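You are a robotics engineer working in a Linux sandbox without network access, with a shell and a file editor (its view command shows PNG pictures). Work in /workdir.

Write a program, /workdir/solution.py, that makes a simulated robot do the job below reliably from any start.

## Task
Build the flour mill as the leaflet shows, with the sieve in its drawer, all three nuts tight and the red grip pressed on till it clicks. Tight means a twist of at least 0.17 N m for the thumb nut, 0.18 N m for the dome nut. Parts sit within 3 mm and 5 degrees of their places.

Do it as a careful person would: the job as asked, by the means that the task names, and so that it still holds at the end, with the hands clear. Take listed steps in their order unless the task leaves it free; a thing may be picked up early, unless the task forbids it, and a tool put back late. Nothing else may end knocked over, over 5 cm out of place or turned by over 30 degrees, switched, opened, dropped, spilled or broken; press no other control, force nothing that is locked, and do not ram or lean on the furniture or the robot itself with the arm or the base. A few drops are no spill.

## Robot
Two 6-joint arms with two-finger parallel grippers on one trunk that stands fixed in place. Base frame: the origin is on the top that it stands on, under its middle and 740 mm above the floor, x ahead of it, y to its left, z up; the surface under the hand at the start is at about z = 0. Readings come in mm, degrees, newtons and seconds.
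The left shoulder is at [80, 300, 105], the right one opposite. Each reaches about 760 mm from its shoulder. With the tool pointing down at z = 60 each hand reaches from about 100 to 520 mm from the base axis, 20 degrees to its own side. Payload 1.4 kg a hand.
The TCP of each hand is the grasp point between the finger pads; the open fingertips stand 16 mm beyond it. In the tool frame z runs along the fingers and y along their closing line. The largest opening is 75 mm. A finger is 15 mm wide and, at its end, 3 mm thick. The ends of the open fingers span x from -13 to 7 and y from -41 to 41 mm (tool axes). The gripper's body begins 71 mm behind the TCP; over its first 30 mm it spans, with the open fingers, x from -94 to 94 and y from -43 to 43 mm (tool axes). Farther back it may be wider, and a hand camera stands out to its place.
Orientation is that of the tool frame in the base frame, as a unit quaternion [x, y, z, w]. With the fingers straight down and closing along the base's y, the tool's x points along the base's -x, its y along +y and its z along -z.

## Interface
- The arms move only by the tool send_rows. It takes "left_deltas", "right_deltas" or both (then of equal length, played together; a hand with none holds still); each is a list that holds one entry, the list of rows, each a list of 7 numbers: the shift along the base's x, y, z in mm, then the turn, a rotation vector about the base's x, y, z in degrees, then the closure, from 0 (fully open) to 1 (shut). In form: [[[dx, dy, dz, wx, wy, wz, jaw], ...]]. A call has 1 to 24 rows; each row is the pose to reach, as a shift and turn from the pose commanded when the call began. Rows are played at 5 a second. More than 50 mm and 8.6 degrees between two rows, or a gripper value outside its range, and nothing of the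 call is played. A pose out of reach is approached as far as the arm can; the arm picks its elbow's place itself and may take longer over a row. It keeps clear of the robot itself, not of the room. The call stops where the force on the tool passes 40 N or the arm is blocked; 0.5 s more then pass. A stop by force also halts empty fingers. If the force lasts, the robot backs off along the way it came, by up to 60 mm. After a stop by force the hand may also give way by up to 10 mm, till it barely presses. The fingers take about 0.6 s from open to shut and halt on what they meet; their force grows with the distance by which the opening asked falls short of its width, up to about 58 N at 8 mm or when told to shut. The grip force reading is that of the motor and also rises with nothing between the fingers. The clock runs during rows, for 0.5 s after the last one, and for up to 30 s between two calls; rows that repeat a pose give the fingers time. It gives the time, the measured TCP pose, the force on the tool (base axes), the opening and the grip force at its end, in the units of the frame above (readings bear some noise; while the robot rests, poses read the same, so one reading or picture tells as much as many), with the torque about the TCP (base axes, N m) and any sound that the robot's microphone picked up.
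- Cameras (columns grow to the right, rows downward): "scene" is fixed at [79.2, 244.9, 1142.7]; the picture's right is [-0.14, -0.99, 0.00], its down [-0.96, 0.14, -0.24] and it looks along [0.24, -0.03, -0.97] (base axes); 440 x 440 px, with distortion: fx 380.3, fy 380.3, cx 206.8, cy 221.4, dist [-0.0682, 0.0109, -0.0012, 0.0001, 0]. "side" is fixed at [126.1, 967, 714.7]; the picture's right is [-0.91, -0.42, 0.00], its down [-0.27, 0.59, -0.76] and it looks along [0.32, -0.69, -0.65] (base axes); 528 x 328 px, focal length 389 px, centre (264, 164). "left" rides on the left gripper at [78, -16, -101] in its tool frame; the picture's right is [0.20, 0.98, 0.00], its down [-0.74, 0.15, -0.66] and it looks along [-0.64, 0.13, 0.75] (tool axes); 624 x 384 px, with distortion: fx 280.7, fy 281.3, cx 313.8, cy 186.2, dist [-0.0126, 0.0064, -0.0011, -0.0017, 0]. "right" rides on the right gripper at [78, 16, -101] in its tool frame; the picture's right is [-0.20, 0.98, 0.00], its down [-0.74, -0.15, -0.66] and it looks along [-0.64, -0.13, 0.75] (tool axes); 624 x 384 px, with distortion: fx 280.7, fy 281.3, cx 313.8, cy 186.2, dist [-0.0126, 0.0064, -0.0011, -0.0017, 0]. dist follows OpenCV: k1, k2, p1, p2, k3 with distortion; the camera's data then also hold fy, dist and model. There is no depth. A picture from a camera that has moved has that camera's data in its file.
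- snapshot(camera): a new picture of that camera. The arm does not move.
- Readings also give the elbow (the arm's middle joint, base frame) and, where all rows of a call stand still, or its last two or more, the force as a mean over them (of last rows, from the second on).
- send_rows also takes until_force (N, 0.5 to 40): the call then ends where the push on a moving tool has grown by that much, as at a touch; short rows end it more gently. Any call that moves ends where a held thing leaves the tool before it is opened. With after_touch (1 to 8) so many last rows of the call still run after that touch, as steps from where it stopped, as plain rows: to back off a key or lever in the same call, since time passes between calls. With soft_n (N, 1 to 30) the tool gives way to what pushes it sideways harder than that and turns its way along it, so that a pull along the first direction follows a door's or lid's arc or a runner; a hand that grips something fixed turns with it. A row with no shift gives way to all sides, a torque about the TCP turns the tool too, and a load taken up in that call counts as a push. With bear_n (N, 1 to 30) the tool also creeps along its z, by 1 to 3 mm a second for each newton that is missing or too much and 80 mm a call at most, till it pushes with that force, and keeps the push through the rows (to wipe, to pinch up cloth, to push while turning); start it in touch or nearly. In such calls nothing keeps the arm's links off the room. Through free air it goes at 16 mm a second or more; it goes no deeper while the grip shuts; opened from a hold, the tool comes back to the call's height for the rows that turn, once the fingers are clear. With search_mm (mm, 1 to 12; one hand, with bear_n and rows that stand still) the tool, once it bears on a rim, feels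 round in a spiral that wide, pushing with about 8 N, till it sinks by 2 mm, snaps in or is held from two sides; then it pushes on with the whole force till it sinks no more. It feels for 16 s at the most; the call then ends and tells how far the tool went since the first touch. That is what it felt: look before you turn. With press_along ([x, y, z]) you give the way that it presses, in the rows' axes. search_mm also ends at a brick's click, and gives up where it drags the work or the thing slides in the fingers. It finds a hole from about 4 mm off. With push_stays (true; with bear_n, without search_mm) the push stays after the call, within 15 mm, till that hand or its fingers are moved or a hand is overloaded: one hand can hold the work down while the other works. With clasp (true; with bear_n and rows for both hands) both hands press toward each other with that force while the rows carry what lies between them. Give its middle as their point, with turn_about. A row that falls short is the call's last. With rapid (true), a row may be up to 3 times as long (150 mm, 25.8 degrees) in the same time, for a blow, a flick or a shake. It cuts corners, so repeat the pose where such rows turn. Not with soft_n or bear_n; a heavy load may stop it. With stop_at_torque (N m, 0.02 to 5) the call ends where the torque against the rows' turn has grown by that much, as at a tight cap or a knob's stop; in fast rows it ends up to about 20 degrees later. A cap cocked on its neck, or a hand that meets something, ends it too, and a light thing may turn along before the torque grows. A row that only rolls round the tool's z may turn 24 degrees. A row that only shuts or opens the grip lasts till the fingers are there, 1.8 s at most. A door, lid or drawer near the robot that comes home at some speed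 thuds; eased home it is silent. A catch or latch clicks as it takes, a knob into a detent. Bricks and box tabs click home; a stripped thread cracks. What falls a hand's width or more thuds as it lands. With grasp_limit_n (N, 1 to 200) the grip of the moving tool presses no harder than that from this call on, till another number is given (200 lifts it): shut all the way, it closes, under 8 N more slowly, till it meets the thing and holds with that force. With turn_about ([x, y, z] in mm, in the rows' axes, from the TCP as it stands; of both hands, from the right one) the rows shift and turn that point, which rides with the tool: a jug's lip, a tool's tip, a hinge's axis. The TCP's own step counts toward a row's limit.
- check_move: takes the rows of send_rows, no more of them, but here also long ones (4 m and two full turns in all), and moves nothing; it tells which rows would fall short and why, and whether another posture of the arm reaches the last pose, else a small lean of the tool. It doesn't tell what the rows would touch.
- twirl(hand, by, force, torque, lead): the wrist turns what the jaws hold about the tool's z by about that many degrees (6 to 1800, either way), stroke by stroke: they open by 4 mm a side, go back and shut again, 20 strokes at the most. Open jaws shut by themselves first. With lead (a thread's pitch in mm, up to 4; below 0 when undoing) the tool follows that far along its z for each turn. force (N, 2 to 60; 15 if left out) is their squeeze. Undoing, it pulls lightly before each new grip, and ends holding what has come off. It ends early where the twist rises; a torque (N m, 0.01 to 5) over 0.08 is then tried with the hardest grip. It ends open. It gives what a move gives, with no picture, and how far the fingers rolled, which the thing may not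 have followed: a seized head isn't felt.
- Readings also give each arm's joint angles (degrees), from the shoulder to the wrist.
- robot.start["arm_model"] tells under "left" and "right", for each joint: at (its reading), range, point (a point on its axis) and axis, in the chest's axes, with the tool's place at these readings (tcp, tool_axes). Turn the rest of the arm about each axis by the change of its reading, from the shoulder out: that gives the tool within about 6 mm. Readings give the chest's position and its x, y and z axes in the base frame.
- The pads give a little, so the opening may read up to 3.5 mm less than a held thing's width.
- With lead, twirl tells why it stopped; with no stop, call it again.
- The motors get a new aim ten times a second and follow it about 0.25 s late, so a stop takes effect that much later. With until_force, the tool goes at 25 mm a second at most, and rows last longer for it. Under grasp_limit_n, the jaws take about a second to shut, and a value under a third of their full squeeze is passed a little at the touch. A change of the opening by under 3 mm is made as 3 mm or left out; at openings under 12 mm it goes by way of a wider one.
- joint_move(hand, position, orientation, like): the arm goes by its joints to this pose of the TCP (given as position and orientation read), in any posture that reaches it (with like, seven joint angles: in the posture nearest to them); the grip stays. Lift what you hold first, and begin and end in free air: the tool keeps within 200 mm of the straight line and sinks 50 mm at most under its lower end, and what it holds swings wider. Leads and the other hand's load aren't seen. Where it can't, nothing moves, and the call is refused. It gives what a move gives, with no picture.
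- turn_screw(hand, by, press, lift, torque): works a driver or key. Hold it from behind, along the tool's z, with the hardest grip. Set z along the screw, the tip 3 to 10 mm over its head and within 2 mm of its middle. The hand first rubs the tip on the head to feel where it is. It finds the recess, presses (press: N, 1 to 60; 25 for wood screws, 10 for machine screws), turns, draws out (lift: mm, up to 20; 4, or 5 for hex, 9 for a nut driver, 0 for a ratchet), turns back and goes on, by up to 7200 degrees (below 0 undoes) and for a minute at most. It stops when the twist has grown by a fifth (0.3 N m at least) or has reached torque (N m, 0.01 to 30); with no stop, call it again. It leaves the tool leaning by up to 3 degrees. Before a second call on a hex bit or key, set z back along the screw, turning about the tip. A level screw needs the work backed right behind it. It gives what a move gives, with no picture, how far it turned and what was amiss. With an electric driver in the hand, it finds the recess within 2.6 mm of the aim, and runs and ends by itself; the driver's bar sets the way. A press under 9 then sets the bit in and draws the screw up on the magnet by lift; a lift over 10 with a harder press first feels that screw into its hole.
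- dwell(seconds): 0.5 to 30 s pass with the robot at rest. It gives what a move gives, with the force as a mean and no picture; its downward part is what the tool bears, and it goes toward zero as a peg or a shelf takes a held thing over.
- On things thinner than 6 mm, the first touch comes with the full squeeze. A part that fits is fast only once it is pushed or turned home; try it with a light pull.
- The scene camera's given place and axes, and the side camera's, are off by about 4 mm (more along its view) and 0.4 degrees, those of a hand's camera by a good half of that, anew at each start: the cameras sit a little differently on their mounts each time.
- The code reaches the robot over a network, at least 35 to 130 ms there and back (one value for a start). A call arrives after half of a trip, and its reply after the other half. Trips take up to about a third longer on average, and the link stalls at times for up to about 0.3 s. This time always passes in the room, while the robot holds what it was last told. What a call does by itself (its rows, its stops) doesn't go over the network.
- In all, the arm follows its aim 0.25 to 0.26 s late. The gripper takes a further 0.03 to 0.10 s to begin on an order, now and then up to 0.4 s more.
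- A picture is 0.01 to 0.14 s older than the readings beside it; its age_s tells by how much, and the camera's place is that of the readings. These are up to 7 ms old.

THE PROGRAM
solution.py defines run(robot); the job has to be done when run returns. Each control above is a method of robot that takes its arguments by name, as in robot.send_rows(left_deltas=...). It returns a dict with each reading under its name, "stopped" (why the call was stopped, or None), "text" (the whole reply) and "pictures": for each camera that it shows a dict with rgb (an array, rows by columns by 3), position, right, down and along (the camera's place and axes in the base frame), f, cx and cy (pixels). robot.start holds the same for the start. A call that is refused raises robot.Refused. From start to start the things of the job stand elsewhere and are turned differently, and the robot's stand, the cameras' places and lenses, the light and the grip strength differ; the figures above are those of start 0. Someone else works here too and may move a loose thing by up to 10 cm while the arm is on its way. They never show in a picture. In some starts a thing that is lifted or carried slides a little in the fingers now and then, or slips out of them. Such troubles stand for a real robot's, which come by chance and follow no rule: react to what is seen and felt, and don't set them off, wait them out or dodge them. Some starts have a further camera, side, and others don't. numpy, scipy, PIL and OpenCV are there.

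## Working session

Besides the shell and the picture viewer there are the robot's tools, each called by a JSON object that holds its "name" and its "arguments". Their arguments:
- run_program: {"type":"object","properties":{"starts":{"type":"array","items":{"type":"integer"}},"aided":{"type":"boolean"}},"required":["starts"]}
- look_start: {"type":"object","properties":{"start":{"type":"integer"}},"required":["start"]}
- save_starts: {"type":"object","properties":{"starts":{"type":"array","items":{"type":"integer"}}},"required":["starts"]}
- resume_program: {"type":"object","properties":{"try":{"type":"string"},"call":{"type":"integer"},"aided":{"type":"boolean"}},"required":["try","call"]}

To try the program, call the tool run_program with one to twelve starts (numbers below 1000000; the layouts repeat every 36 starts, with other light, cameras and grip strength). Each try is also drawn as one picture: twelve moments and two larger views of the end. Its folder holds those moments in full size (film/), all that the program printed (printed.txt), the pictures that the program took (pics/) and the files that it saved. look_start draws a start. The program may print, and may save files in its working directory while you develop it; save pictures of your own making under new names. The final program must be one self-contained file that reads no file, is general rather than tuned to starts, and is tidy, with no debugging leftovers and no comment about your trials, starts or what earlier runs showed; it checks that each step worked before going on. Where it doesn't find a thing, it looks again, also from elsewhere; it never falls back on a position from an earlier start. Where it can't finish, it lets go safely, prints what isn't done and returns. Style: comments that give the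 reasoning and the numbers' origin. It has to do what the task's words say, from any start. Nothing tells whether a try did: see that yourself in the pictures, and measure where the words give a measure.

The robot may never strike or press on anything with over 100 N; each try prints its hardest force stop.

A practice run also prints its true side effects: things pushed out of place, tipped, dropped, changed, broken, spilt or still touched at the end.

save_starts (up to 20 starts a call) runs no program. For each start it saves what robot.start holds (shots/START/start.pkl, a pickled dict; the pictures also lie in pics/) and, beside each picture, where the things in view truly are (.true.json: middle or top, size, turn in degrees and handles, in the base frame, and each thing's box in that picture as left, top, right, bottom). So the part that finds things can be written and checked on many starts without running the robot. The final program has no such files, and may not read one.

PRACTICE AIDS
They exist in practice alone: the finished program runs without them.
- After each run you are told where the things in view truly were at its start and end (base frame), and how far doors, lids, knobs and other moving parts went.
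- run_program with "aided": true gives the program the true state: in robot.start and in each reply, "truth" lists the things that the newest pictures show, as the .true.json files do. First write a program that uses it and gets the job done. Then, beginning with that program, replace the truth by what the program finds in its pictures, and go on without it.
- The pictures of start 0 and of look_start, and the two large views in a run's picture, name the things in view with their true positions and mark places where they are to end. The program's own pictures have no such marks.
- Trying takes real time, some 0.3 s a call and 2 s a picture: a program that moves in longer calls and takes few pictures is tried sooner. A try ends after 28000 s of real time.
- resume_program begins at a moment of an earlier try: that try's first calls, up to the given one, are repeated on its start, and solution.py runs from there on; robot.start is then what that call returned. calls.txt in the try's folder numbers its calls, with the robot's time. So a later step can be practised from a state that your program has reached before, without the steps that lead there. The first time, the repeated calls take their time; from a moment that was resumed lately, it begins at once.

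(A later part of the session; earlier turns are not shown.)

View /workdir/tmp/m.png

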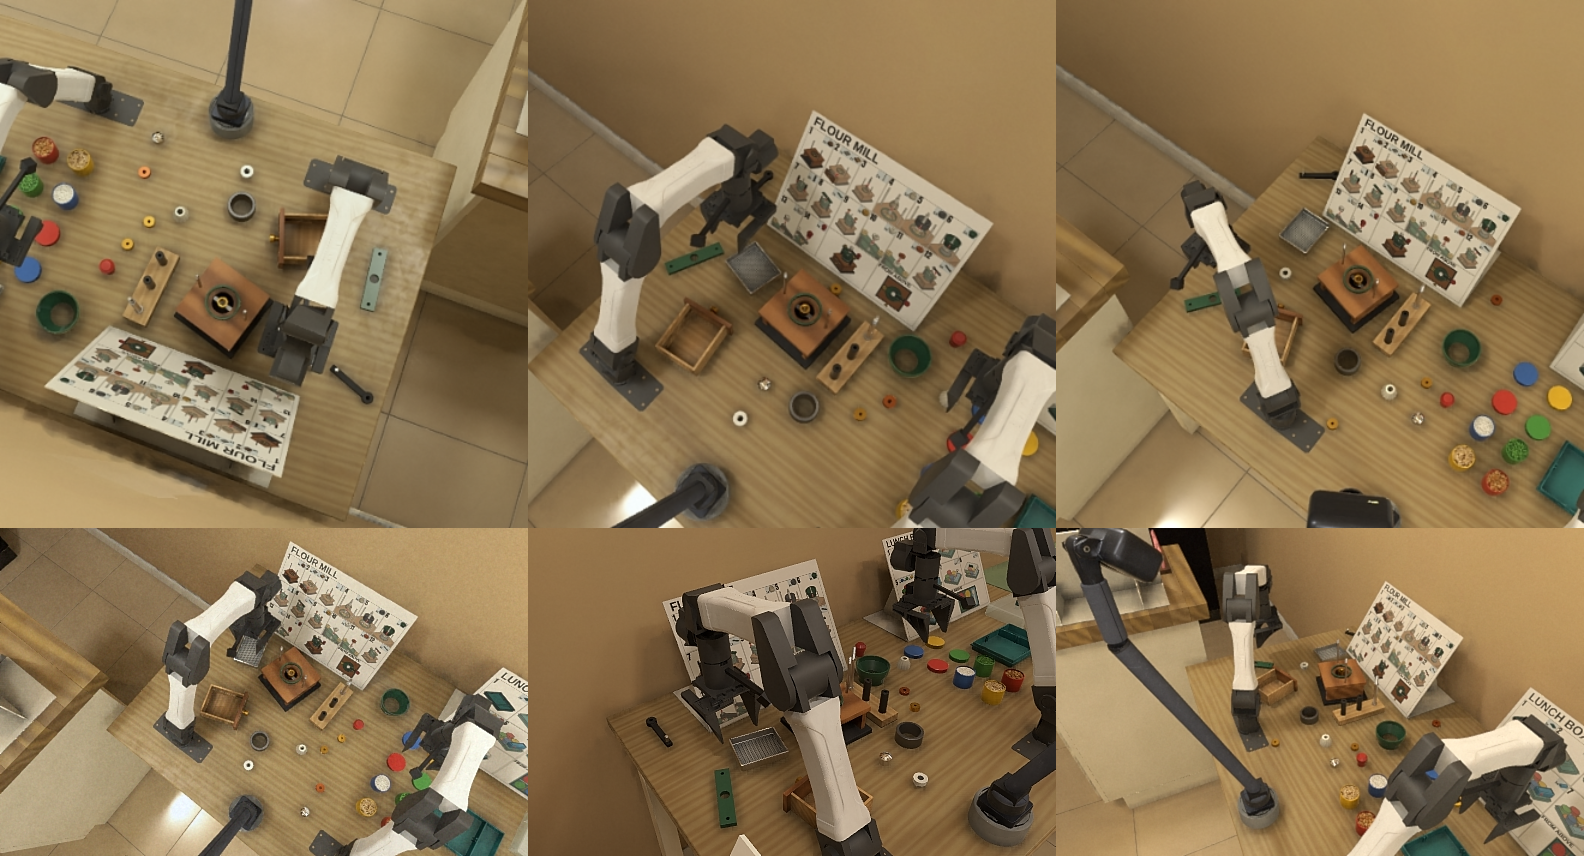

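```bash
cd /workdir; wc -l src/*; cat src/p87_crank.py
```

```text
    15 src/p00_head.py
   256 src/p10_geom.py
   128 src/p20_models.py
   179 src/p30_frames.py
   258 src/p40_vision.py
   222 src/p50_arm.py
   180 src/p55_clear.py
   217 src/p60_world.py
   292 src/p62_find.py
   119 src/p64_survey.py
   239 src/p70_handle.py
   193 src/p75_fetch.py
   256 src/p80_fit.py
   111 src/p82_drawer.py
   137 src/p85_screw.py
   132 src/p87_crank.py
   185 src/p90_site.py
    81 src/p95_run.py
  3200 total
# ----------------------------------------------------------------------------
# The crank. The shaft turns along with the dome nut, so the other hand holds
# the crank's pin meanwhile.
# ----------------------------------------------------------------------------


def pin_poses(T, grasp):
    """The hand's poses at the pin of a crank that is level at T or droops from there, and over it."""
    return [lifted(T @ tip @ grasp.pose, height) for tip in (np.eye(4), DROOP) for height in (0, 38)]


def steadying(world, T):
    """(cost, grasp) choices for the helping hand on the pin of a crank at T, judged by the joints and
    by how far the hand stays beyond the shaft, as seen from the building arm."""
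    away = heading(world.builder.radial(T[:3, 3]))
    for lean, yaw in itertools.product(range(35, 80, 10), range(0, 360, 15)):
        point = np.array([CRANK_PIN_X, 0, 12.0]) + heading(yaw) * lean / 9  # a flat hand takes it deeper
        grasp = Grasp(leaning(point, yaw, lean), 8.0, 0)
        palm = (carry(T @ grasp.pose, (0, 0, -110)) - T[:3, 3])[:2]
        if abs(wrap(yaw + yaw_of(T) - world.helper.radial(T[:3, 3]))) < 70 and norm(palm) > 85:
            cost = joint_cost(world.helper, pin_poses(T, grasp))[0]
            yield cost + max(0, 80 - palm @ away[:2]) / 20 + lean / 40, grasp


def best_steadying(world, T):
    """The cheapest of those grasps that leaves the building arm room to swing round the dome nut."""
    builder, helper, without = world.builder, world.helper, [world.the("crank"), world.the("dome nut")]
    space = Space(helper, without, alone=True)
    nut = T[:3, 3] + UP * (DOME_SEAT.z - CRANK_SEAT.z + NUT_HOLD + 4)
    swing = [builder.joints_for(leaning(nut, builder.radial(nut) + spin, 40)) for spin in (-50, -25, 0, 25, 50)]

    def extra(grasp):
        qs = [helper.joints_for(at) for at in pin_poses(T, grasp)]
        cost = gap_cost(min(space.gap(q, 24) for q in qs))
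        if cost < math.inf:
            beside = Space(builder, without, other_at=qs[0])
            clear = sum(joint_room(q) > 3 and beside.gap(q, 37) > 9 for q in swing)
            cost += {5: 0, 4: 2, 3: 6}.get(clear, math.inf)
        return cost

    return cheapest(sorted(steadying(world, T), key=lambda choice: choice[0])[:30], extra)


def fit_crank(world):
    """It goes on where the helping hand can get at it, and clear of the rods, which it would droop on."""
    case = world.the("case")
    off_rods = {spin: abs(wrap(spin, 180)) for spin in range(0, 360, 10)}
    turns = [(best_steadying(world, case.pose @ seated(CRANK_SEAT, spin))[0] + max(0, 40 - off) / 2, spin)
             for spin, off in off_rods.items() if off > 15]
    turns = sorted(turn for turn in turns if turn[0] < math.inf)[:10]
    world.note("crank turns", np.array(turns).T)
    if not turns:
        raise Trouble("the other hand would not get at the crank")
    fit_part(world, world.the("crank"), CRANK_SEAT, turns)


def tighten_dome_nut(world):
    builder, helper = world.builder, world.helper
    case, crank, nut = world.the("case"), world.the("crank"), world.the("dome nut")
    builder.park()
    level = seated(CRANK_SEAT, yaw_of(crank.local))
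    _, grasp = best_steadying(world, case.pose @ level)
    if grasp is None:
        raise Trouble("the other hand can't get at the crank")
    world.note("steady", round(180 - lean_of(grasp.pose)), round(yaw_of(crank.pose @ grasp.pose)))
    reach_for(helper, crank, grasp, 0, (20, 8))
    if not 4 < helper.grip(0) < 11:
        raise Trouble("the fingers missed the crank's pin")
    # Tipped, the crank bites on the shaft and keeps that from turning.
    helper.glide(lifted(helper.aim, -6), 3)
    hold, raised = inverse(crank.pose) @ helper.pose, []

    def attend(left):
        """The nut would jam on the tipped crank's high side, so for the last turns the crank is held
        level, and pushed toward the shaft instead."""
        if left < 4 and not raised:
            raised.append(seated(CRANK_SEAT, yaw_of(crank.local)))
            T = case.pose @ raised[0]
            helper.move(T @ hold, step=3)
            settle(helper, T @ hold, UP * FINGER_TIP, 3, 1.5, tries=2)
            helper.glide(shifted(helper.aim, -4 * T[:3, 0]), 3)
            crank.put(case, raised[0], [1, 1, 0.5, 2, 2, 2])

    screw_down(builder, nut, DOME_SEAT, attend)
    helper.release(6)
    helper.withdraw(35)
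    crank.loosen([0.5, 0.5, 0.5, 0.5, 3, 4])
    world.look(helper, crank)
    world.note("crank", world.seen[crank], difference(crank.local, seated(CRANK_SEAT, yaw_of(crank.local)))[3:], crank.local[:3, 3], nut.local[:3, 3])
    builder.withdraw(30)
    helper.park()
    if abs(crank.local[2, 0]) > math.sin(math.radians(4)):  # half of its droop when it is loose
        raise Trouble("the crank is not clamped level")


def point_crank(world):
    """The leaflet shows the crank along the bridge, to the right. The tight nut turns it there."""
    arm, case, crank = world.builder, world.the("case"), world.the("crank")
    if abs(yaw_of(crank.local)) < 2.5:
        return
    world.helper.park()
    spanner = Spanner(arm, world.the("dome nut"))
    stroke = spanner.first - spanner.last
    spanner.approach()
    for _ in range(10):
        crank.put(case, seated(CRANK_SEAT, yaw_of(crank.local)), [0.8, 0.8, 0.5, 1, 1, 8])
        world.look(arm, crank, case)
        off = wrap(yaw_of(crank.local) - 140) + 140  # for the most part clockwise, which can't undo the nut
        world.note("crank at", round(off, 1), world.seen[crank])
        if abs(off) < 2.5:
            arm.withdraw(30)
            return
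        spanner.line_up()
        turn, _ = spanner.twist(min(max(off, 5 - stroke), stroke))
        crank.local = spun(-turn) @ crank.local
    raise Trouble("the crank does not turn")


def fit_grip(world):
    crank, grip = world.the("crank"), world.the("grip")
    arm, spin = bring(world, grip, GRIP_SEAT)
    aim, point = arm.aim_for(crank.pose @ seated(GRIP_SEAT, spin) @ inverse(grip.local)), grip.local[:3, 3]
    world.heard, clicked = "", False
    for force in (12, 18, 24, 30, 35):  # push fits take 6 to 30 N
        if arm.held and not clicked:
            arm.glide(arm.pressing(aim, point, -UP * force), 6)
            clicked = "snap" in world.heard or "click" in world.heard
    world.note("heard", world.heard)
    arm.glide(aim, 8)
    let_go(arm, grip, GRIP_SEAT._replace(thread=0), spin)
    if not clicked and grip.local[2, 3] > GRIP_SEAT.z + 0.8:
        raise Trouble("the grip has not clicked")
```

```bash
cd /workdir; cat src/p80_fit.py
```

```text
# ----------------------------------------------------------------------------
# Lowering parts into their places.
# ----------------------------------------------------------------------------

# A seat: the height of a part's foot when it is home and its place there, in the frame of what it goes
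# on; the heights at which that foot meets something that it has to slip over or into; how far above
# the seat it may be let go; and for a nut how far it has to be screwed down, and the thread's pitch.
Seat = collections.namedtuple("Seat", "kind z gates x y on drop thread pitch", defaults=(0, 0, "case", 0, 0, 0))
SHAFT_FOOT = 64.8
SHAFT_TOP, SHOULDER_TOP = SHAFT_FOOT + SHAFT_LENGTH, SHAFT_FOOT + 103
SIEVE_SEAT = Seat("sieve", 24, (46,), y=-8.5, on="drawer", drop=14)
CRANK_SEAT = Seat("crank", SHOULDER_TOP + 9, (SHAFT_TOP,))
DOME_SEAT = Seat("dome nut", SHOULDER_TOP + 20, (SHAFT_TOP,), thread=8, pitch=1.25)
GRIP_SEAT = Seat("grip", 9, (CRANK_PIN_TOP,), x=CRANK_PIN_X, on="crank", thread=2)
DROOP = pose(UP, ry(8))  # till it is clamped, the crank's weight tips it in the play of its hole
NUT_SEATS = [Seat("thumb nut", 156, (ROD_TOP,), x=x, thread=6, pitch=1.0) for x in (ROD_X, -ROD_X)]
STACK = [
    Seat("shaft", SHAFT_FOOT, (BEARING_TOP,)),
    Seat("cone", 86.8, (SHAFT_TOP, SHOULDER_TOP), drop=32),
    Seat("ring", DECK, (SHAFT_TOP, 81.3), drop=2),
    Seat("hopper", 94, (SHAFT_TOP, 102)),
    *(Seat("pillar", DECK, (ROD_TOP,), x=x, drop=16) for x in (ROD_X, -ROD_X)),
    Seat("bridge", 146, (SHAFT_TOP, ROD_TOP, 154)),
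    *NUT_SEATS,
    Seat("bush", 147, (SHAFT_TOP, SHOULDER_TOP, 156)),
    Seat("spacer", SHOULDER_TOP, (SHAFT_TOP,)),
    CRANK_SEAT, DOME_SEAT, GRIP_SEAT,
]


def seated(seat, spin=0.0, above=0.0):
    return upright(seat.x, seat.y, seat.z + above, spin)


def plan_put(space, seat, base, grasp, turns):
    """The cost of lowering a part with this grasp onto a base at that pose, at the best of the
    (cost, spin) turns; then that spin and the height of letting go."""
    if seat is CRANK_SEAT and abs(grasp.pose[0, 3]) > CRANK_PIN_X / 2:  # held by its pin, it sags
        return math.inf, None, None
    T, top = base @ seated(seat, 0, seat.thread), seat.gates[0] - seat.z - seat.thread + 16
    heights = np.r_[np.arange(top, seat.drop + 8, -16), np.arange(seat.drop, -1, -2 if seat.drop < 30 else -4)]
    choices = [(cost + joint_cost(space.arm, [lifted(T @ spun(spin) @ grasp.pose, h) for h in (top, 0)])[0], spin)
               for cost, spin in turns]
    lowest, leeway = {}, space.arm.world.leeway + 3 * bool(space.arm.held)  # a grasp never turns out quite as planned

    def extra(spin):
        best, least = math.inf, 15.0
        for h in heights:
            # Seated, the fingertips are close over the part below: judge from 3 mm higher.
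            q = space.arm.joints_for(lifted(T @ spun(spin) @ grasp.pose, h + 3))
            least = min(least, space.gap(q, opened(grasp.width, 3)) + leeway if q is not None else 0)
            if gap_cost(least) == math.inf:
                break
            if h <= seat.drop and gap_cost(least) + h / 6 < best:
                best, lowest[spin] = gap_cost(least) + h / 6, h
        return best

    cost, spin = cheapest(choices, extra)
    return cost, spin, lowest.get(spin)


def feel_in(arm, point, along, width, twist=0.0):
    """Bear on with this light force and sweep a spiral across it: a part goes in where it passes its hole.
    The joints' friction takes up the first 3 mm or so of the spiral's radius."""
    centre, about = arm.aim, carry(arm.aim, point)
    across = np.linalg.svd(along[None])[2][1:]
    aims = []
    for k in range(int(22 * width)):
        aim = turned(centre, UP * twist * math.sin(k / 2), about)
        aims.append(arm.pressing(shifted(aim, heading(45 * k)[:2] @ across * (1.5 + k / 4)), point, along))
    arm.send([between(centre, aims[0], 0.5), *aims, arm.pressing(centre, point, along)])


def peek(arm, over, base):
    """The sieve hides the drawer when the hand is at that pose, so the drawer is measured from aside."""
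    space, aside = Space(arm), unit((over @ arm.held.local - over)[:3, 3] * (1, 1, 0))
    for height, shift in itertools.product((0, 30, 65), (80, 55)):
        q = arm.joints_for(shifted(over, aside * shift + UP * height))
        if joint_room(q) > 2 and space.gap(q, arm.width, arm.load()) > 8:
            arm.go(q)
            if not arm.world.look(arm, base, extra=3) and not base.misses(base.place):
                raise Lost(base)
            return True
    return False


def lower(arm, thing, seat, spin, release):
    """Thread the held part down to its seat, or to so far above it."""
    world = arm.world
    base, shaft = world.the(seat.on), world.the("shaft")
    end, guides = seat.z + seat.thread + release, [base]
    if SHAFT_TOP in seat.gates:  # the shaft leans by up to a degree in the play of its bearing
        shaft.put(base, seated(STACK[0]), [0.2, 0.2, 0.3, 0.7, 0.7, 0])
        guides.append(shaft)

    def place(z, gate):
        T = base.pose @ upright(seat.x, seat.y, z, spin)
        return pose(carry(shaft.pose, UP * (z - SHAFT_FOOT)), T[:3, :3]) if gate in (SHAFT_TOP, SHOULDER_TOP) else T

    def goal(z, gate):
        return place(z, gate) @ inverse(thing.local)

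    def look(*wanted):
        thing.loosen([0.1, 0.1, 0.1, 0.3, 0.3, 0.2])
        world.look(arm, thing, *wanted)
        return any(world.seen[guide] is not False for guide in wanted)

    def past(gate):
        """A part that stands on the rim sinks by 2 or 3 mm too, as the fingers and the wrist give."""
        return threaded(world, thing, seat, max(gate - 6, (gate + end) / 2 - 0.5))

    def enter(gate):
        for attempt in range(3):
            if past(gate):
                return True
            if attempt:
                arm.move(goal(gate + 6, gate), step=6)
            elif not descend(gate + 5, gate):
                return False
            look(*guides[:1 + (gate == SHAFT_TOP)])
            # A picture is least sure along its line of sight, so further attempts aim nearer and farther.
            aside = unit((thing.pose - arm.eye.pose)[:3, 3] * (1, 1, 0)) * (0, 1.0, -1.0)[attempt]
            settle(arm, shifted(goal(gate + 2.5, gate), aside), thing.local[:3, 3], 0.6, 1.5)
            world.note("aligned", difference(thing.pose, place(gate, gate)))
            over, sunk = arm.aim, lifted(arm.aim, -4.5 - min(9, gate - end + 2))
            arm.glide(sunk, 1.5)
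            world.note("sank to", difference(thing.pose, place(gate, gate)))
            if not past(gate):
                arm.send(arm.line_to(over, 5) + arm.line_to(lifted(over, -3), 1.5, over))  # the rim has led it aside
                feel_in(arm, thing.local[:3, 3], -3 * UP, 1 + attempt / 3, 0 if thing.kind in ROUND else 2)
                arm.glide(sunk, 2)
                world.note("felt", difference(thing.pose, place(gate, gate)))
        return past(gate)

    def descend(z, gate):
        """Step by step, since the joints' friction would set off a stop by force that is fine enough.
        If something is in the way, the soft arm bears on it with about half a newton for each mm."""
        for _ in range(10):
            height = carry(inverse(base.pose), thing.place)[2]
            if height < z + 2 or arm.strain()[2] < -12:
                break
            arm.push(goal(max(z, height - 20), gate), step=7)
        return threaded(world, thing, seat, z + 4.5)

    if not threaded(world, thing, seat, seat.gates[0]):
        measured = seat is SIEVE_SEAT and peek(arm, goal(seat.gates[0] + 16, None), base)
        arm.travel(goal(seat.gates[0] + 16, None))
        if not look(*guides) and not measured:
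            arm.tool.loosen(3 * SLACK)
            if not look(*guides) and not base.misses(base.place):
                raise Lost(base)
        settle(arm, goal(seat.gates[0] + 10, seat.gates[0]), thing.local[:3, 3], 4, 5, tries=2)
    entered = all(map(enter, seat.gates))
    if entered and descend(end + 1, seat.gates[-1]):
        short = (goal(end, seat.gates[-1]) - arm.pose)[2, 3]
        arm.glide(lifted(arm.aim, short - (0 if release else 3)), 3)
        look(base)
        world.note("end", difference(thing.pose, place(end, seat.gates[-1])))
        off = norm((thing.pose - place(end, seat.gates[-1]))[:2, 3])
        if off < (8 if thing.kind in ROUND else 4.5) and (seat is not SIEVE_SEAT or past(seat.gates[-1])):
            return
    elif entered and seat.drop and world.leeway:  # it binds in the fingers again; let go, it slides down by itself
        return
    arm.move(lifted(arm.pose, 10), step=5)
    arm.move(goal(seat.gates[0] + 16, None), step=8)
    thing.loosen([1, 1, 1, 3, 3, 1])
    arm.tool.loosen(2 * SLACK)
    raise Trouble(f"the {thing.kind} does not go on")


def threaded(world, thing, seat, below):
    """Is the part over its seat, with its foot below that height?"""
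    T = inverse(world.the(seat.on).pose) @ thing.pose
    x, y, z = T[:3, 3]
    if thing.kind in TWO_FOLD:  # such a wide part may be down at one end only
        z += 50 * math.sin(math.radians(lean_of(T)))
    return math.hypot(x - seat.x, y - seat.y) < 8 and seat.z - 12 < z < below


def let_go(arm, thing, seat, spin):
    """Open the fingers and look at the part: tells whether it is down on its seat, or on its thread."""
    world = arm.world
    base = world.the(seat.on)
    thing.hand_to(base)
    left, rest = thing.local, seated(seat, spin, seat.thread)
    arm.release(4)

    def expect():
        thing.known = True
        if seat is CRANK_SEAT:
            thing.put(base, rest @ DROOP, [1.5, 1.5, 0.7, 2, 2, 4])
        else:
            play = 1.2 if seat.gates == (SHAFT_TOP,) else 0.4
            thing.put(base, rest, [play, play, 1.2, 0.7, 0.7, 0 if thing.kind in ROUND else 1.0])

    expect()
    seen = False
    for height in (10, max(25, seat.gates[0] - left[2, 3])):
        arm.withdraw(height)
        seen = seen or world.look(arm, thing, base) or world.seen[thing]
    off = difference(thing.local, rest)
    world.note("seated", seen, off)
    if not seen and search(world, thing):
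        raise Trouble(f"the {thing.kind} has fallen off")
    if not seen:  # it was on its way down and is not on the table: its neighbours hide it
        expect()
        return True
    return off[2] < 4 if seat is CRANK_SEAT else off[2] < 2.6 and norm(off[3:5]) < 4


def bring(world, thing, seat, turns=None):
    """Take a part and lower it to its seat at one of the (cost, spin) turns. Returns the arm and spin."""
    base = world.the(seat.on)
    turns = turns or [(0, spin) for spin in spins(thing.kind)]

    def plan(space, grasp):
        return plan_put(space, seat, base.pose, grasp, turns)[0]

    arm = world.holder(thing)
    if threaded(world, thing, seat, seat.gates[0]):  # an earlier attempt has left it part way down
        if not arm:
            (cost, arm, spin, grasp), _ = ways_to_take(world, thing, lambda *_: 0)
            if cost == math.inf:
                raise Trouble(f"neither hand gets at the {thing.kind}")
            take_hold(arm, thing, grasp, spin)
        spin, release = yaw_of(inverse(base.pose) @ thing.pose), seat.drop
        spin = spin - wrap(spin, 180) if thing.kind in TWO_FOLD else spin
    else:
        arm = fetch(world, thing, plan)
        cost, spin, release = plan_put(Space(arm, [thing]), seat, base.pose, grasp_of(arm), turns)
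        if cost == math.inf:
            raise Trouble(f"the {thing.kind} has shifted too far in the fingers")
    try:
        lower(arm, thing, seat, spin, release)
    except Lost as lost:
        if lost.thing is not thing or not threaded(world, thing, seat, seat.gates[0] + 20):
            raise  # else it may only have slid down to where it belongs
    return arm, spin


def fit_part(world, thing, seat, turns=None):
    arm, spin = bring(world, thing, seat, turns)
    if not let_go(arm, thing, seat, spin):
        raise Trouble(f"the {thing.kind} is not down")


def fit_sieve(world):
    """If this keeps failing, the fault may lie in where the drawer stands, so that is moved."""
    sieve, drawer = world.the("sieve"), world.the("drawer")
    if world.attempt in (4, 7) and not threaded(world, sieve, SIEVE_SEAT, SIEVE_SEAT.gates[0] + 8):
        if world.holder(sieve):
            set_aside(world.holder(sieve))
        relay(world, drawer, easy_grasps(drawer))
    if world.holder(drawer):
        set_aside(world.holder(drawer))
    fit_part(world, sieve, SIEVE_SEAT)
```

```bash
cd /workdir; cat src/p60_world.py; cat src/p55_clear.py
```

```text
# ----------------------------------------------------------------------------
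# The world as the program knows it, and how pictures improve that.
# ----------------------------------------------------------------------------

KIT = ["leaflet", "leaflet", "case", "drawer", "sieve", "rack", "shaft", "pillar", "pillar", "cone", "ring",
       "hopper", "bridge", "thumb nut", "thumb nut", "bush", "spacer", "crank", "dome nut", "grip"]
TALL = ("shaft", "pillar")
# How far parts that have been put in may be off their seats, in mm and degrees: the drawer may stand
# out, the bridge may jam askew, a pillar can't lean on its rod, and the crank turns freely.
PLAY = {"sieve": (1.5, 1.5, 2, 2, 2, 1), "drawer": (0.5, 5, 0.3, 0.3, 0.3, 0.5), "bridge": (0.5, 0.5, 5, 3, 4, 0.5),
        "pillar": (0.3, 0.3, 5, 0.3, 0.3, 0), "crank": (0.8, 0.8, 3, 3, 3, 7)}

# The robot's own fixed parts, as the scene camera shows them: the mast, and the arms' feet and plates.
STAND = [tube(56, 0, 0, 70, "robot"), tube(36, 0, 70, 700, "robot"),
         *(tube(42, 0, 0, 105, "robot", (60, y)) for y in (-300, 300)),
         *(box(24, 98, y - 103, y + 103, 0, 8, "robot") for y in (-300, 300))]
WALL = box(695, 750, -800, 800, 0, 600, "room")
# Behind the left arm a counter, with things on it, begins where the table ends.
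COUNTER = box(-300, 15, 0, 500, 0, 450, "room")


def pose_spread(shifts, turns, about):
    """Nudges of one sigma each, as columns, with the turns taken about a point."""
    return adjoint(pose(about)) @ np.diag([*shifts, *turns])


def rests(kind):
    """The angles at which a thing can rest on the table; the shaft is too slim to stand."""
    return [0] * (kind != "shaft") + list(dict.fromkeys(fall.lean for fall in FALLS if fall.kind == kind))


def rest_of(kind, T):
    return min([0, *rests(kind)], key=lambda lean: abs(lean - lean_of(T)))


@functools.lru_cache(maxsize=None)
def resting(kind, lean):
    """The pose of a thing on the table that is tipped about its y axis, with its middle over the origin."""
    body, T = body_of(kind), pose(axes=ry(lean))
    return shifted(T, -np.r_[carry(T, body.middle)[:2], carry(T, body.points)[:, 2].min()])


def laid(kind, T):
    """The pose in which a thing that is nearly at T rests on the table."""
    (x, y, _), lean = carry(T, body_of(kind).middle), rest_of(kind, T)
    return upright(x, y, 0, bearing(T[:3, 2]) if lean else yaw_of(T)) @ resting(kind, lean)


def lying(kind, shift, turn, lean=0):
    """The spread, as nudges of one sigma each, of a thing that rests on the table."""
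    if lean in (0, 180):
        return np.diag([shift, shift, 0.05, 0.05, 0.05, 0 if kind in ROUND else turn])
    T = resting(kind, lean)
    tip = 0.3 if kind in TALL else 3
    return adjoint(inverse(T)) @ pose_spread((shift, shift, 0.4), (0, tip, turn), carry(T, body_of(kind).middle))


def lay(thing, T, shift, turn):
    thing.put(None, laid(thing.kind, T), lying(thing.kind, shift, turn, rest_of(thing.kind, T)))


def in_rack(thing, rack, y):
    thing.put(rack, pose((0, y, RACK_FLOOR)), [0.8, 0.8, 0.5, 1, 1, 0])


def fallen(thing):
    """The angle at which a thing lies on the table, 0 if it stands or is not on the table."""
    return 0 if thing.parent else rest_of(thing.kind, thing.pose)


class World:
    def __init__(self, robot):
        self.robot, self.belief = robot, Belief()
        self.random = np.random.default_rng(0)
        self.things = [Thing(self.belief, kind) for kind in KIT]
        racked = [self.the("shaft"), *self.all("pillar")]
        for thing, (_, y) in zip(racked, RACKED):
            in_rack(thing, self.the("rack"), y)
        self.table_end = pose((0, 415, 0))  # to the left, the table reaches past the arm's plate at least
        self.obstacles = [(Body([solid], 14.0), np.eye(4)) for solid in (*STAND[:2], *STAND[4:], WALL)]
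        self.obstacles.append((Body([COUNTER], 14.0), self.table_end))
        self.arms = {side: Arm(self, side) for side in ARM_BASE}
        self.builder, self.helper = self.arms["left"], self.arms["right"]
        self.overhead = Frame(self.belief, None, Picture(robot.start["pictures"]["scene"]).reported,
                              [4, 4, 8, 0.5, 0.5, 0.5])
        self.tones, self.seen, self.heard = {}, {}, ""
        self.attempt = 0  # how often the present step has failed
        self.shunned = []  # poses of the tool at which taking a thing has failed
        self.clutter, self.field = [], None  # strange things, and the part of the table that the kit lay on

    @property
    def leeway(self):
        """By so many mm a plan may cut the usual gaps, once a step has failed with them."""
        return min(self.attempt, 3)

    def all(self, kind):
        return [thing for thing in self.things if thing.kind == kind]

    def the(self, kind):
        return self.all(kind)[0]

    def loose(self):
        """The parts that lie on the table."""
        return [t for t in self.things if t.known and not t.parent and t.kind not in ("case", "rack", "leaflet")]

    def other(self, arm):
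        return next(a for a in self.arms.values() if a is not arm)

    def holder(self, thing):
        return next((arm for arm in self.arms.values() if arm.held is thing), None)

    def call(self, name, **arguments):
        try:
            reply = getattr(self.robot, name)(**arguments)
        except self.robot.Refused as refusal:
            raise Trouble(f"{name} was refused: {refusal}") from None
        self.heard += str(reply.get("heard") or "")
        for side, arm in self.arms.items():
            if side + "_position" in reply:
                arm.note(read_pose(reply, side))
                arm.width = float(reply[side + "_gripper_width"])
        return reply

    def hiders(self, but=None):
        """All that may stand between a camera and a thing."""
        bodies = [(t.solids, t.pose) for t in self.things if t.known and t is not but]
        return bodies + [(hand_solids(round(arm.width, 1)), arm.pose) for arm in self.arms.values()]

    def balance(self, picture, camera, eye):
        """Cameras differ in brightness and colour cast, so colours are judged against the table's."""
        pixels = np.stack(np.meshgrid(*(np.arange(4, n, 12) for n in picture.size)), -1).reshape(-1, 2)
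        rays = picture.rays(pixels) @ eye[:3, :3].T
        x, y, _ = (eye[:3, 3] - rays * (eye[2, 3] / np.minimum(rays[:, 2:], -1e-6))).T
        bare = (x > 0) & (x < 500) & (np.abs(y) < 500)
        bare[bare] = cast(self.hiders(), eye[:3, 3], rays[bare])[1] < 0
        if bare.sum() > 60 or camera not in self.tones and bare.any():
            self.tones[camera] = np.median(picture.tone[pixels[bare, 1], pixels[bare, 0]], axis=0)
        picture.table = self.tones.get(camera, np.median(picture.tone, axis=(0, 1)))

    def snapshot(self, arm=None):
        """A picture from an arm's camera, or else from the scene camera."""
        camera = arm.side if arm else "scene"
        picture = Picture(self.call("snapshot", camera=camera)["pictures"][camera])
        if arm:
            arm.note(picture.reported @ inverse(arm.mount))  # given to more digits than the reading
        self.balance(picture, camera, (arm.eye if arm else self.overhead).pose)
        return picture

    def set_mount(self, arm, picture):
        """The fingers are at a known place in the tool's frame: they show how the camera sits."""
        link = self.belief.link(arm.tool, arm.eye)
        found = fit(picture, arm.eye.pose, hand_solids(round(arm.width, 1)), arm.pose, [],
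                    link @ self.belief.cov @ link.T, self.random)
        if found and found.edge > 0.4:
            self.belief.learn(link, found.weight, found.pull)

    def doubts(self, thing):
        """What may have happened to a thing unseen, as (nudge, covariance): a slide between the fingers,
        a push on the table, or a part not being quite down."""
        if self.holder(thing):
            slide = adjoint(inverse(thing.local)) @ pose_spread((3, 0.3, 3), (0.5, 5, 0.5), (0, 0, FINGER_TIP - 4))
            along = np.diag(np.square([0, 0, 10 if thing.kind in TALL else 2, 0, 0, 0]))
            return [(np.zeros(6), slide @ slide.T + along)]
        if not thing.parent:
            spread = lying(thing.kind, 6, 12 if fallen(thing) else 5, fallen(thing))
            return [(np.zeros(6), spread @ spread.T)]
        nudges = [np.zeros(6)]
        if thing.kind == "sieve":  # it may hang on the drawer's rim by any side, with the other on a ledge or the floor
            nudges += [np.r_[0, 0, 11, 13.5 * heading(angle)] for angle in (0, 90, 180, 270)]
            nudges += [np.array([-7, 0, 0, 0, 31, 0]) * side + (0, 0, 1.5, 0, 0, 0) for side in (-1, 1)]
        return [(nudge, np.diag(np.square(PLAY.get(thing.kind, (0.5, 0.5, 4, 2, 2, 0))))) for nudge in nudges]

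    def measure(self, picture, eye, thing, wary=False):
        """Fit one thing to a picture and learn from it. True if it was seen, False if it is not
        where it should be, None if too little of it is in view. When wary, wider searches are made too."""
        link, hiders = self.belief.link(thing, eye), self.hiders(thing)
        cov = link @ self.belief.cov @ link.T

        def attempt(nudge, doubt):
            return fit(picture, eye.pose, thing.solids, nudged(thing.pose, nudge), hiders, cov + doubt, self.random)

        found, mishap = attempt(np.zeros(6), 0), None
        if found is None or found.count < 20:
            return None
        for doubt in self.doubts(thing) if wary or thing.kind == "crank" else ():
            wide = attempt(*doubt)
            if wide and wide.good and wide.count > 0.5 * found.count and wide.score > found.score + 0.06:
                found, mishap = wide, doubt
        if mishap:
            thing.correct(mishap[0])
            self.belief.cov[thing.rows, thing.rows] += mishap[1]
        self.log_fit(picture, eye, thing, found, bool(mishap))
        if found.good:
            self.belief.learn(self.belief.link(thing, eye), found.weight, found.pull)
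        undecided = found.count < 40 and thing.kind not in ROUND or found.edge > 0.55 and found.surprise < 36
        return True if found.good else None if undecided else False

    def log_fit(self, *details):
        pass

    def look(self, arm, *wanted, extra=2):
        """Take a picture with a hand's camera and measure the wanted things, after the `extra` others
        that show largest, which steady the estimate. Tells whether all the wanted ones were seen."""
        picture = self.snapshot(arm)
        eye = inverse(arm.eye.pose)
        sizes = {}
        for thing in self.things:
            body = body_of(thing.kind)
            middle = carry(eye @ thing.pose, body.middle)
            near = 0 < middle[2] < 420 and picture.inside(picture.project(middle))
            if thing in wanted or near and thing.known and thing.kind != "leaflet":
                sizes[thing] = body.reach / norm(middle) * (1.0 if thing.solids[0].colour in TONES else 0.2)
        order = sorted(sizes, key=sizes.get, reverse=True)
        spare = [thing for thing in order if thing not in wanted][extra:]
        self.seen = {thing: self.measure(picture, arm.eye, thing, thing in wanted[:1])
                     for thing in order if thing not in spare}
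        return all(self.seen[thing] for thing in wanted)
# ----------------------------------------------------------------------------
# Keeping clear of things.
# ----------------------------------------------------------------------------


class Body:
    """Solids with points on their edges, for measuring the gap to another body."""

    def __init__(self, solids, gap=6.0):
        self.solids = [s for s in solids if s.reach > 0 and s.colour]
        self.points = skin(self.solids, gap)
        self.middle = (self.points.min(0) + self.points.max(0)) / 2
        self.reach = norm(self.points - self.middle, axis=1).max()

    def distance(self, points, enough):
        """The least distance of the points from this body, or `enough` if it is more."""
        points = points[np.square(points - self.middle).sum(1) < (self.reach + enough) ** 2]
        for solid in self.solids if len(points) else ():
            near = points[np.square(points - solid.middle).sum(1) < (solid.reach + max(enough, 0)) ** 2]
            if len(near):
                enough = min(enough, solid.distance(near).min())
        return enough

    def gap(self, T, other, other_T, enough):
        D = inverse(T) @ other_T
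        if norm(carry(D, other.middle) - self.middle) > self.reach + other.reach + enough:
            return enough
        enough = self.distance(carry(D, other.points), enough)
        return other.distance(carry(inverse(D), self.points), enough)


@functools.lru_cache(maxsize=None)
def body_of(kind):
    return Body(SHAPES[kind])


@functools.lru_cache(maxsize=None)
def fingers_body(opening):
    return Body([Hull(c, "hand") for side in (-1, 1) for c in finger_corners(side, opening)], 8.0)


# The rails, the motor on the roll axis and the camera on its boom, as the other hand's camera shows them.
PALM = Body([box(-94, 10, -45, 45, -100, -62, "hand"), tube(32, 0, -170, -100, "hand", (-44, 0)),
             box(0, 75, -30, 30, -135, -108, "hand"), box(68, 100, -35, 35, -135, -95, "hand")], 12.0)
LINK_RADIUS = 42.0
# The robot stops short of poses at which it would meet itself. These balls (x, y, z, radius) give the
# limits that check_move reports to about 4 mm: the left hand's rails, fingers, motor and camera; the
# mast and the arms' feet; and the radius of balls along the upper arms.
HAND_BALLS = np.array([(x, y * side, z, radius) for side in (-1, 1) for x, y, z, radius in
                       ((-67, 42, -64, 19), (-4, 52, -63, 6), (-6, 35, 1, 5), (-3, 41, -34, 7))]
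                      + [(-44, 0, -90, 30), (-44, 0, -150, 30), (83, -19, -113, 9)], float)
STAND_BALLS = np.array([(0, 0, 37, 60)] + [(0, 0, z, 36) for z in range(80, 260, 35)]
                       + [(74, y, 94, 53) for y in (-300, 300)] + [(63, y, 38, 50) for y in (-371, -229, 229, 371)])
UPPER_RADIUS = 53.0


def link_points(base, q, first=1):
    """Points along the middles of an arm's links. The last link bends out round the wrist's yaw motor."""
    _, points, axes = linkage(q)
    points = carry(base, [*points[first:4], points[4] + 55 * axes[4], points[4]])
    return np.vstack([a + np.outer(np.linspace(0, 1, int(norm(b - a) / 25) + 2), b - a)
                      for a, b in zip(points, points[1:])])


def upper_arm(base, joints):
    return np.c_[carry(base, np.linspace(joints[1], joints[2], 7)), np.full(7, UPPER_RADIUS)]


class Space:
    """What one arm has to keep clear of, as things stand now. If `alone`, the other arm is taken to be
    parked, and if joint readings are given for it, to stand at those."""

    def __init__(self, arm, without=(), more=(), alone=False, other_at=None):
        world = arm.world
        self.arm, self.base = arm, arm.base.pose
        self.bodies = [(body_of(t.kind), t.pose) for t in world.things
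                       if t.known and t not in without and not any(map(t.rides_on, [arm.tool, *without]))]
        other = world.other(arm)
        read = PARKED[other.side] if alone else other.joints.read if other_at is None else other_at
        q = other.joints.truly(read)
        T = other.base.pose @ linkage(q)[0]
        self.bodies += [*world.obstacles, *world.clutter, *more, (PALM, T), (fingers_body(round(other.width)), T)]
        self.links = link_points(other.base.pose, q, 0)
        self.robot = np.vstack([STAND_BALLS, upper_arm(other.origin, linkage(read)[1])])
        self.flimsy = np.array([body is body_of("leaflet") for body, _ in self.bodies])
        self.middles = np.array([carry(T, body.middle) for body, T in self.bodies])
        self.reaches = np.array([body.reach for body, _ in self.bodies])

    def gap_of(self, body, T, enough, berth=0.0):
        pads = self.flimsy * berth
        near = norm(self.middles - carry(T, body.middle), axis=1) < self.reaches + body.reach + enough + pads
        for i in np.flatnonzero(near):
            enough = body.gap(T, *self.bodies[i], enough + pads[i]) - pads[i]
        return enough

    def own_gap(self, q):
        """The gap to where the robot would stop for its own sake. It judges that by its readings."""
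        tool, joints, _ = linkage(q)
        T, balls = self.arm.origin @ tool, np.vstack([self.robot, upper_arm(self.arm.origin, joints)])
        hand = carry(T, HAND_BALLS[:, :3] * (1, 1 if self.arm.side == "left" else -1, 1))
        gap = (cdist(hand, balls[:, :3]) - HAND_BALLS[:, 3:] - balls[:, 3]).min() - 4
        return min([gap] + [norm(difference(T, barred)) - 12 for barred in self.arm.barred])

    def gap(self, q, opening, load=(), enough=15.0, tips=True, berth=0.0):
        """The least gap at these joint readings. `load` lists (body, pose in the tool's frame).
        Without `tips` the fingers and the load may be at the table. The leaflets count as larger by
        `berth`: their tops are known poorly, and a touch too light to be felt pushes them away."""
        enough, q = min(enough, self.own_gap(q)), self.arm.joints.truly(q)
        T = self.base @ linkage(q)[0]
        links = link_points(self.base, q)
        for body, at in [(PALM, T), (fingers_body(round(opening)), T)] + [(b, T @ G) for b, G in load]:
            if tips or body is PALM:
                enough = min(enough, carry(at, body.points)[:, 2].min())
            # The palm is allowed 4 mm less, as the big joints' errors act on it by a long lever.
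            less = 4 * (body is PALM)
            enough = self.gap_of(body, at, enough + less, berth) - less
        enough = min(enough, cdist(carry(T, PALM.points[::3]), self.links).min() - LINK_RADIUS - 10,
                     cdist(links, self.links).min() - 2 * LINK_RADIUS - 10)
        radii = LINK_RADIUS + self.flimsy * berth
        for i in np.flatnonzero(cdist(self.middles, links).min(1) < self.reaches + radii + enough):
            body, at = self.bodies[i]
            enough = body.distance(carry(inverse(at), links), enough + radii[i]) - radii[i]
        return enough

    def free_between(self, q0, q1, margin, ends, load):
        """Is the straight way in joint space clear? The wider a gap, the longer the next stride. Near the
        (place, gap) ends of the whole route it can't be any clearer than they are."""
        speed = np.abs(q1 - q0) @ np.radians([700, 700, 420, 260, 210, 150])  # bounds any point's way
        t = 0.0
        while t < 1:
            q = q0 + t * (q1 - q0)
            place = (self.base @ linkage(q)[0])[:3, 3]
            gains = [(max(0.0, norm(place - end) - 70) / 6, gap) for end, gap in ends]
            berth = min(margin, *(gain for gain, _ in gains))
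            spare = self.gap(q, self.arm.width, load, 60.0, berth=berth)
            spare -= min(margin, *(gap - 2 + gain for gain, gap in gains))
            if spare < 0:
                return False
            t += max(12.0, 1.5 * spare) / max(speed, 1.0)
        return True

    def route(self, goal, random):
        """Joint readings to go through to the goal: straight if it is near, else over the top."""
        arm = self.arm
        opening, load, start = arm.width, arm.load(), arm.joints.read
        gaps = [self.gap(q, opening, load, 16.0) for q in (start, goal)]
        if gaps[1] < 0:
            raise Trouble("no room for the hand")

        def raised(q, height, inward=0.0):
            T = self.base @ linkage(q)[0]
            out = heading(arm.radial(T[:3, 3]))
            T = shifted(T, UP * height - out * inward)
            for lean in (0, 8, 16, 24, 32, 44)[:3 if arm.keeps_level() else 6]:  # leaning out reaches higher
                high = arm.joints_for(turned(T, np.cross(out, UP) * lean, T[:3, 3]))
                if joint_room(high) > 2:
                    return high
            return None

        @functools.lru_cache(maxsize=None)
        def free(a, b, margin):
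            return self.free_between(np.array(a), np.array(b), margin, list(zip(ends, gaps)), load)

        ends = [(self.base @ linkage(q)[0])[:3, 3] for q in (start, goal)]
        ways = [[raised(q, max(0, level - end[2]), inward) for q, end in zip((start, goal), ends)]
                for inward in (0, 60) for level in (130, 170, 210, 250, 290, 320)]
        if norm(ends[1] - ends[0]) < 120 or min(end[2] for end in ends) > 100:
            ways.insert(0, [])
        for margin in (14.0, 8.0, 4.0, 1.5):
            for t in random.uniform(0.2, 0.8, 50):
                ways.append([raised(start, random.uniform(10, 200), random.uniform(-40, 100)),
                             raised(start + t * (goal - start), random.uniform(40, 260), random.uniform(-40, 160)),
                             raised(goal, random.uniform(10, 200), random.uniform(-40, 100))])
            for way in ways:
                way = [start] + [q for q in way if q is not None] + [goal]
                legs = [(tuple(a), tuple(b)) for a, b in zip(way, way[1:])]
                if (all(self.gap(q, opening, load, margin + 1) >= margin for q in way[1:-1])
                        and all(free(*leg, margin) for leg in legs[:1] + legs[:0:-1])):
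                    return way[1:]
        raise Trouble("no clear way")
```

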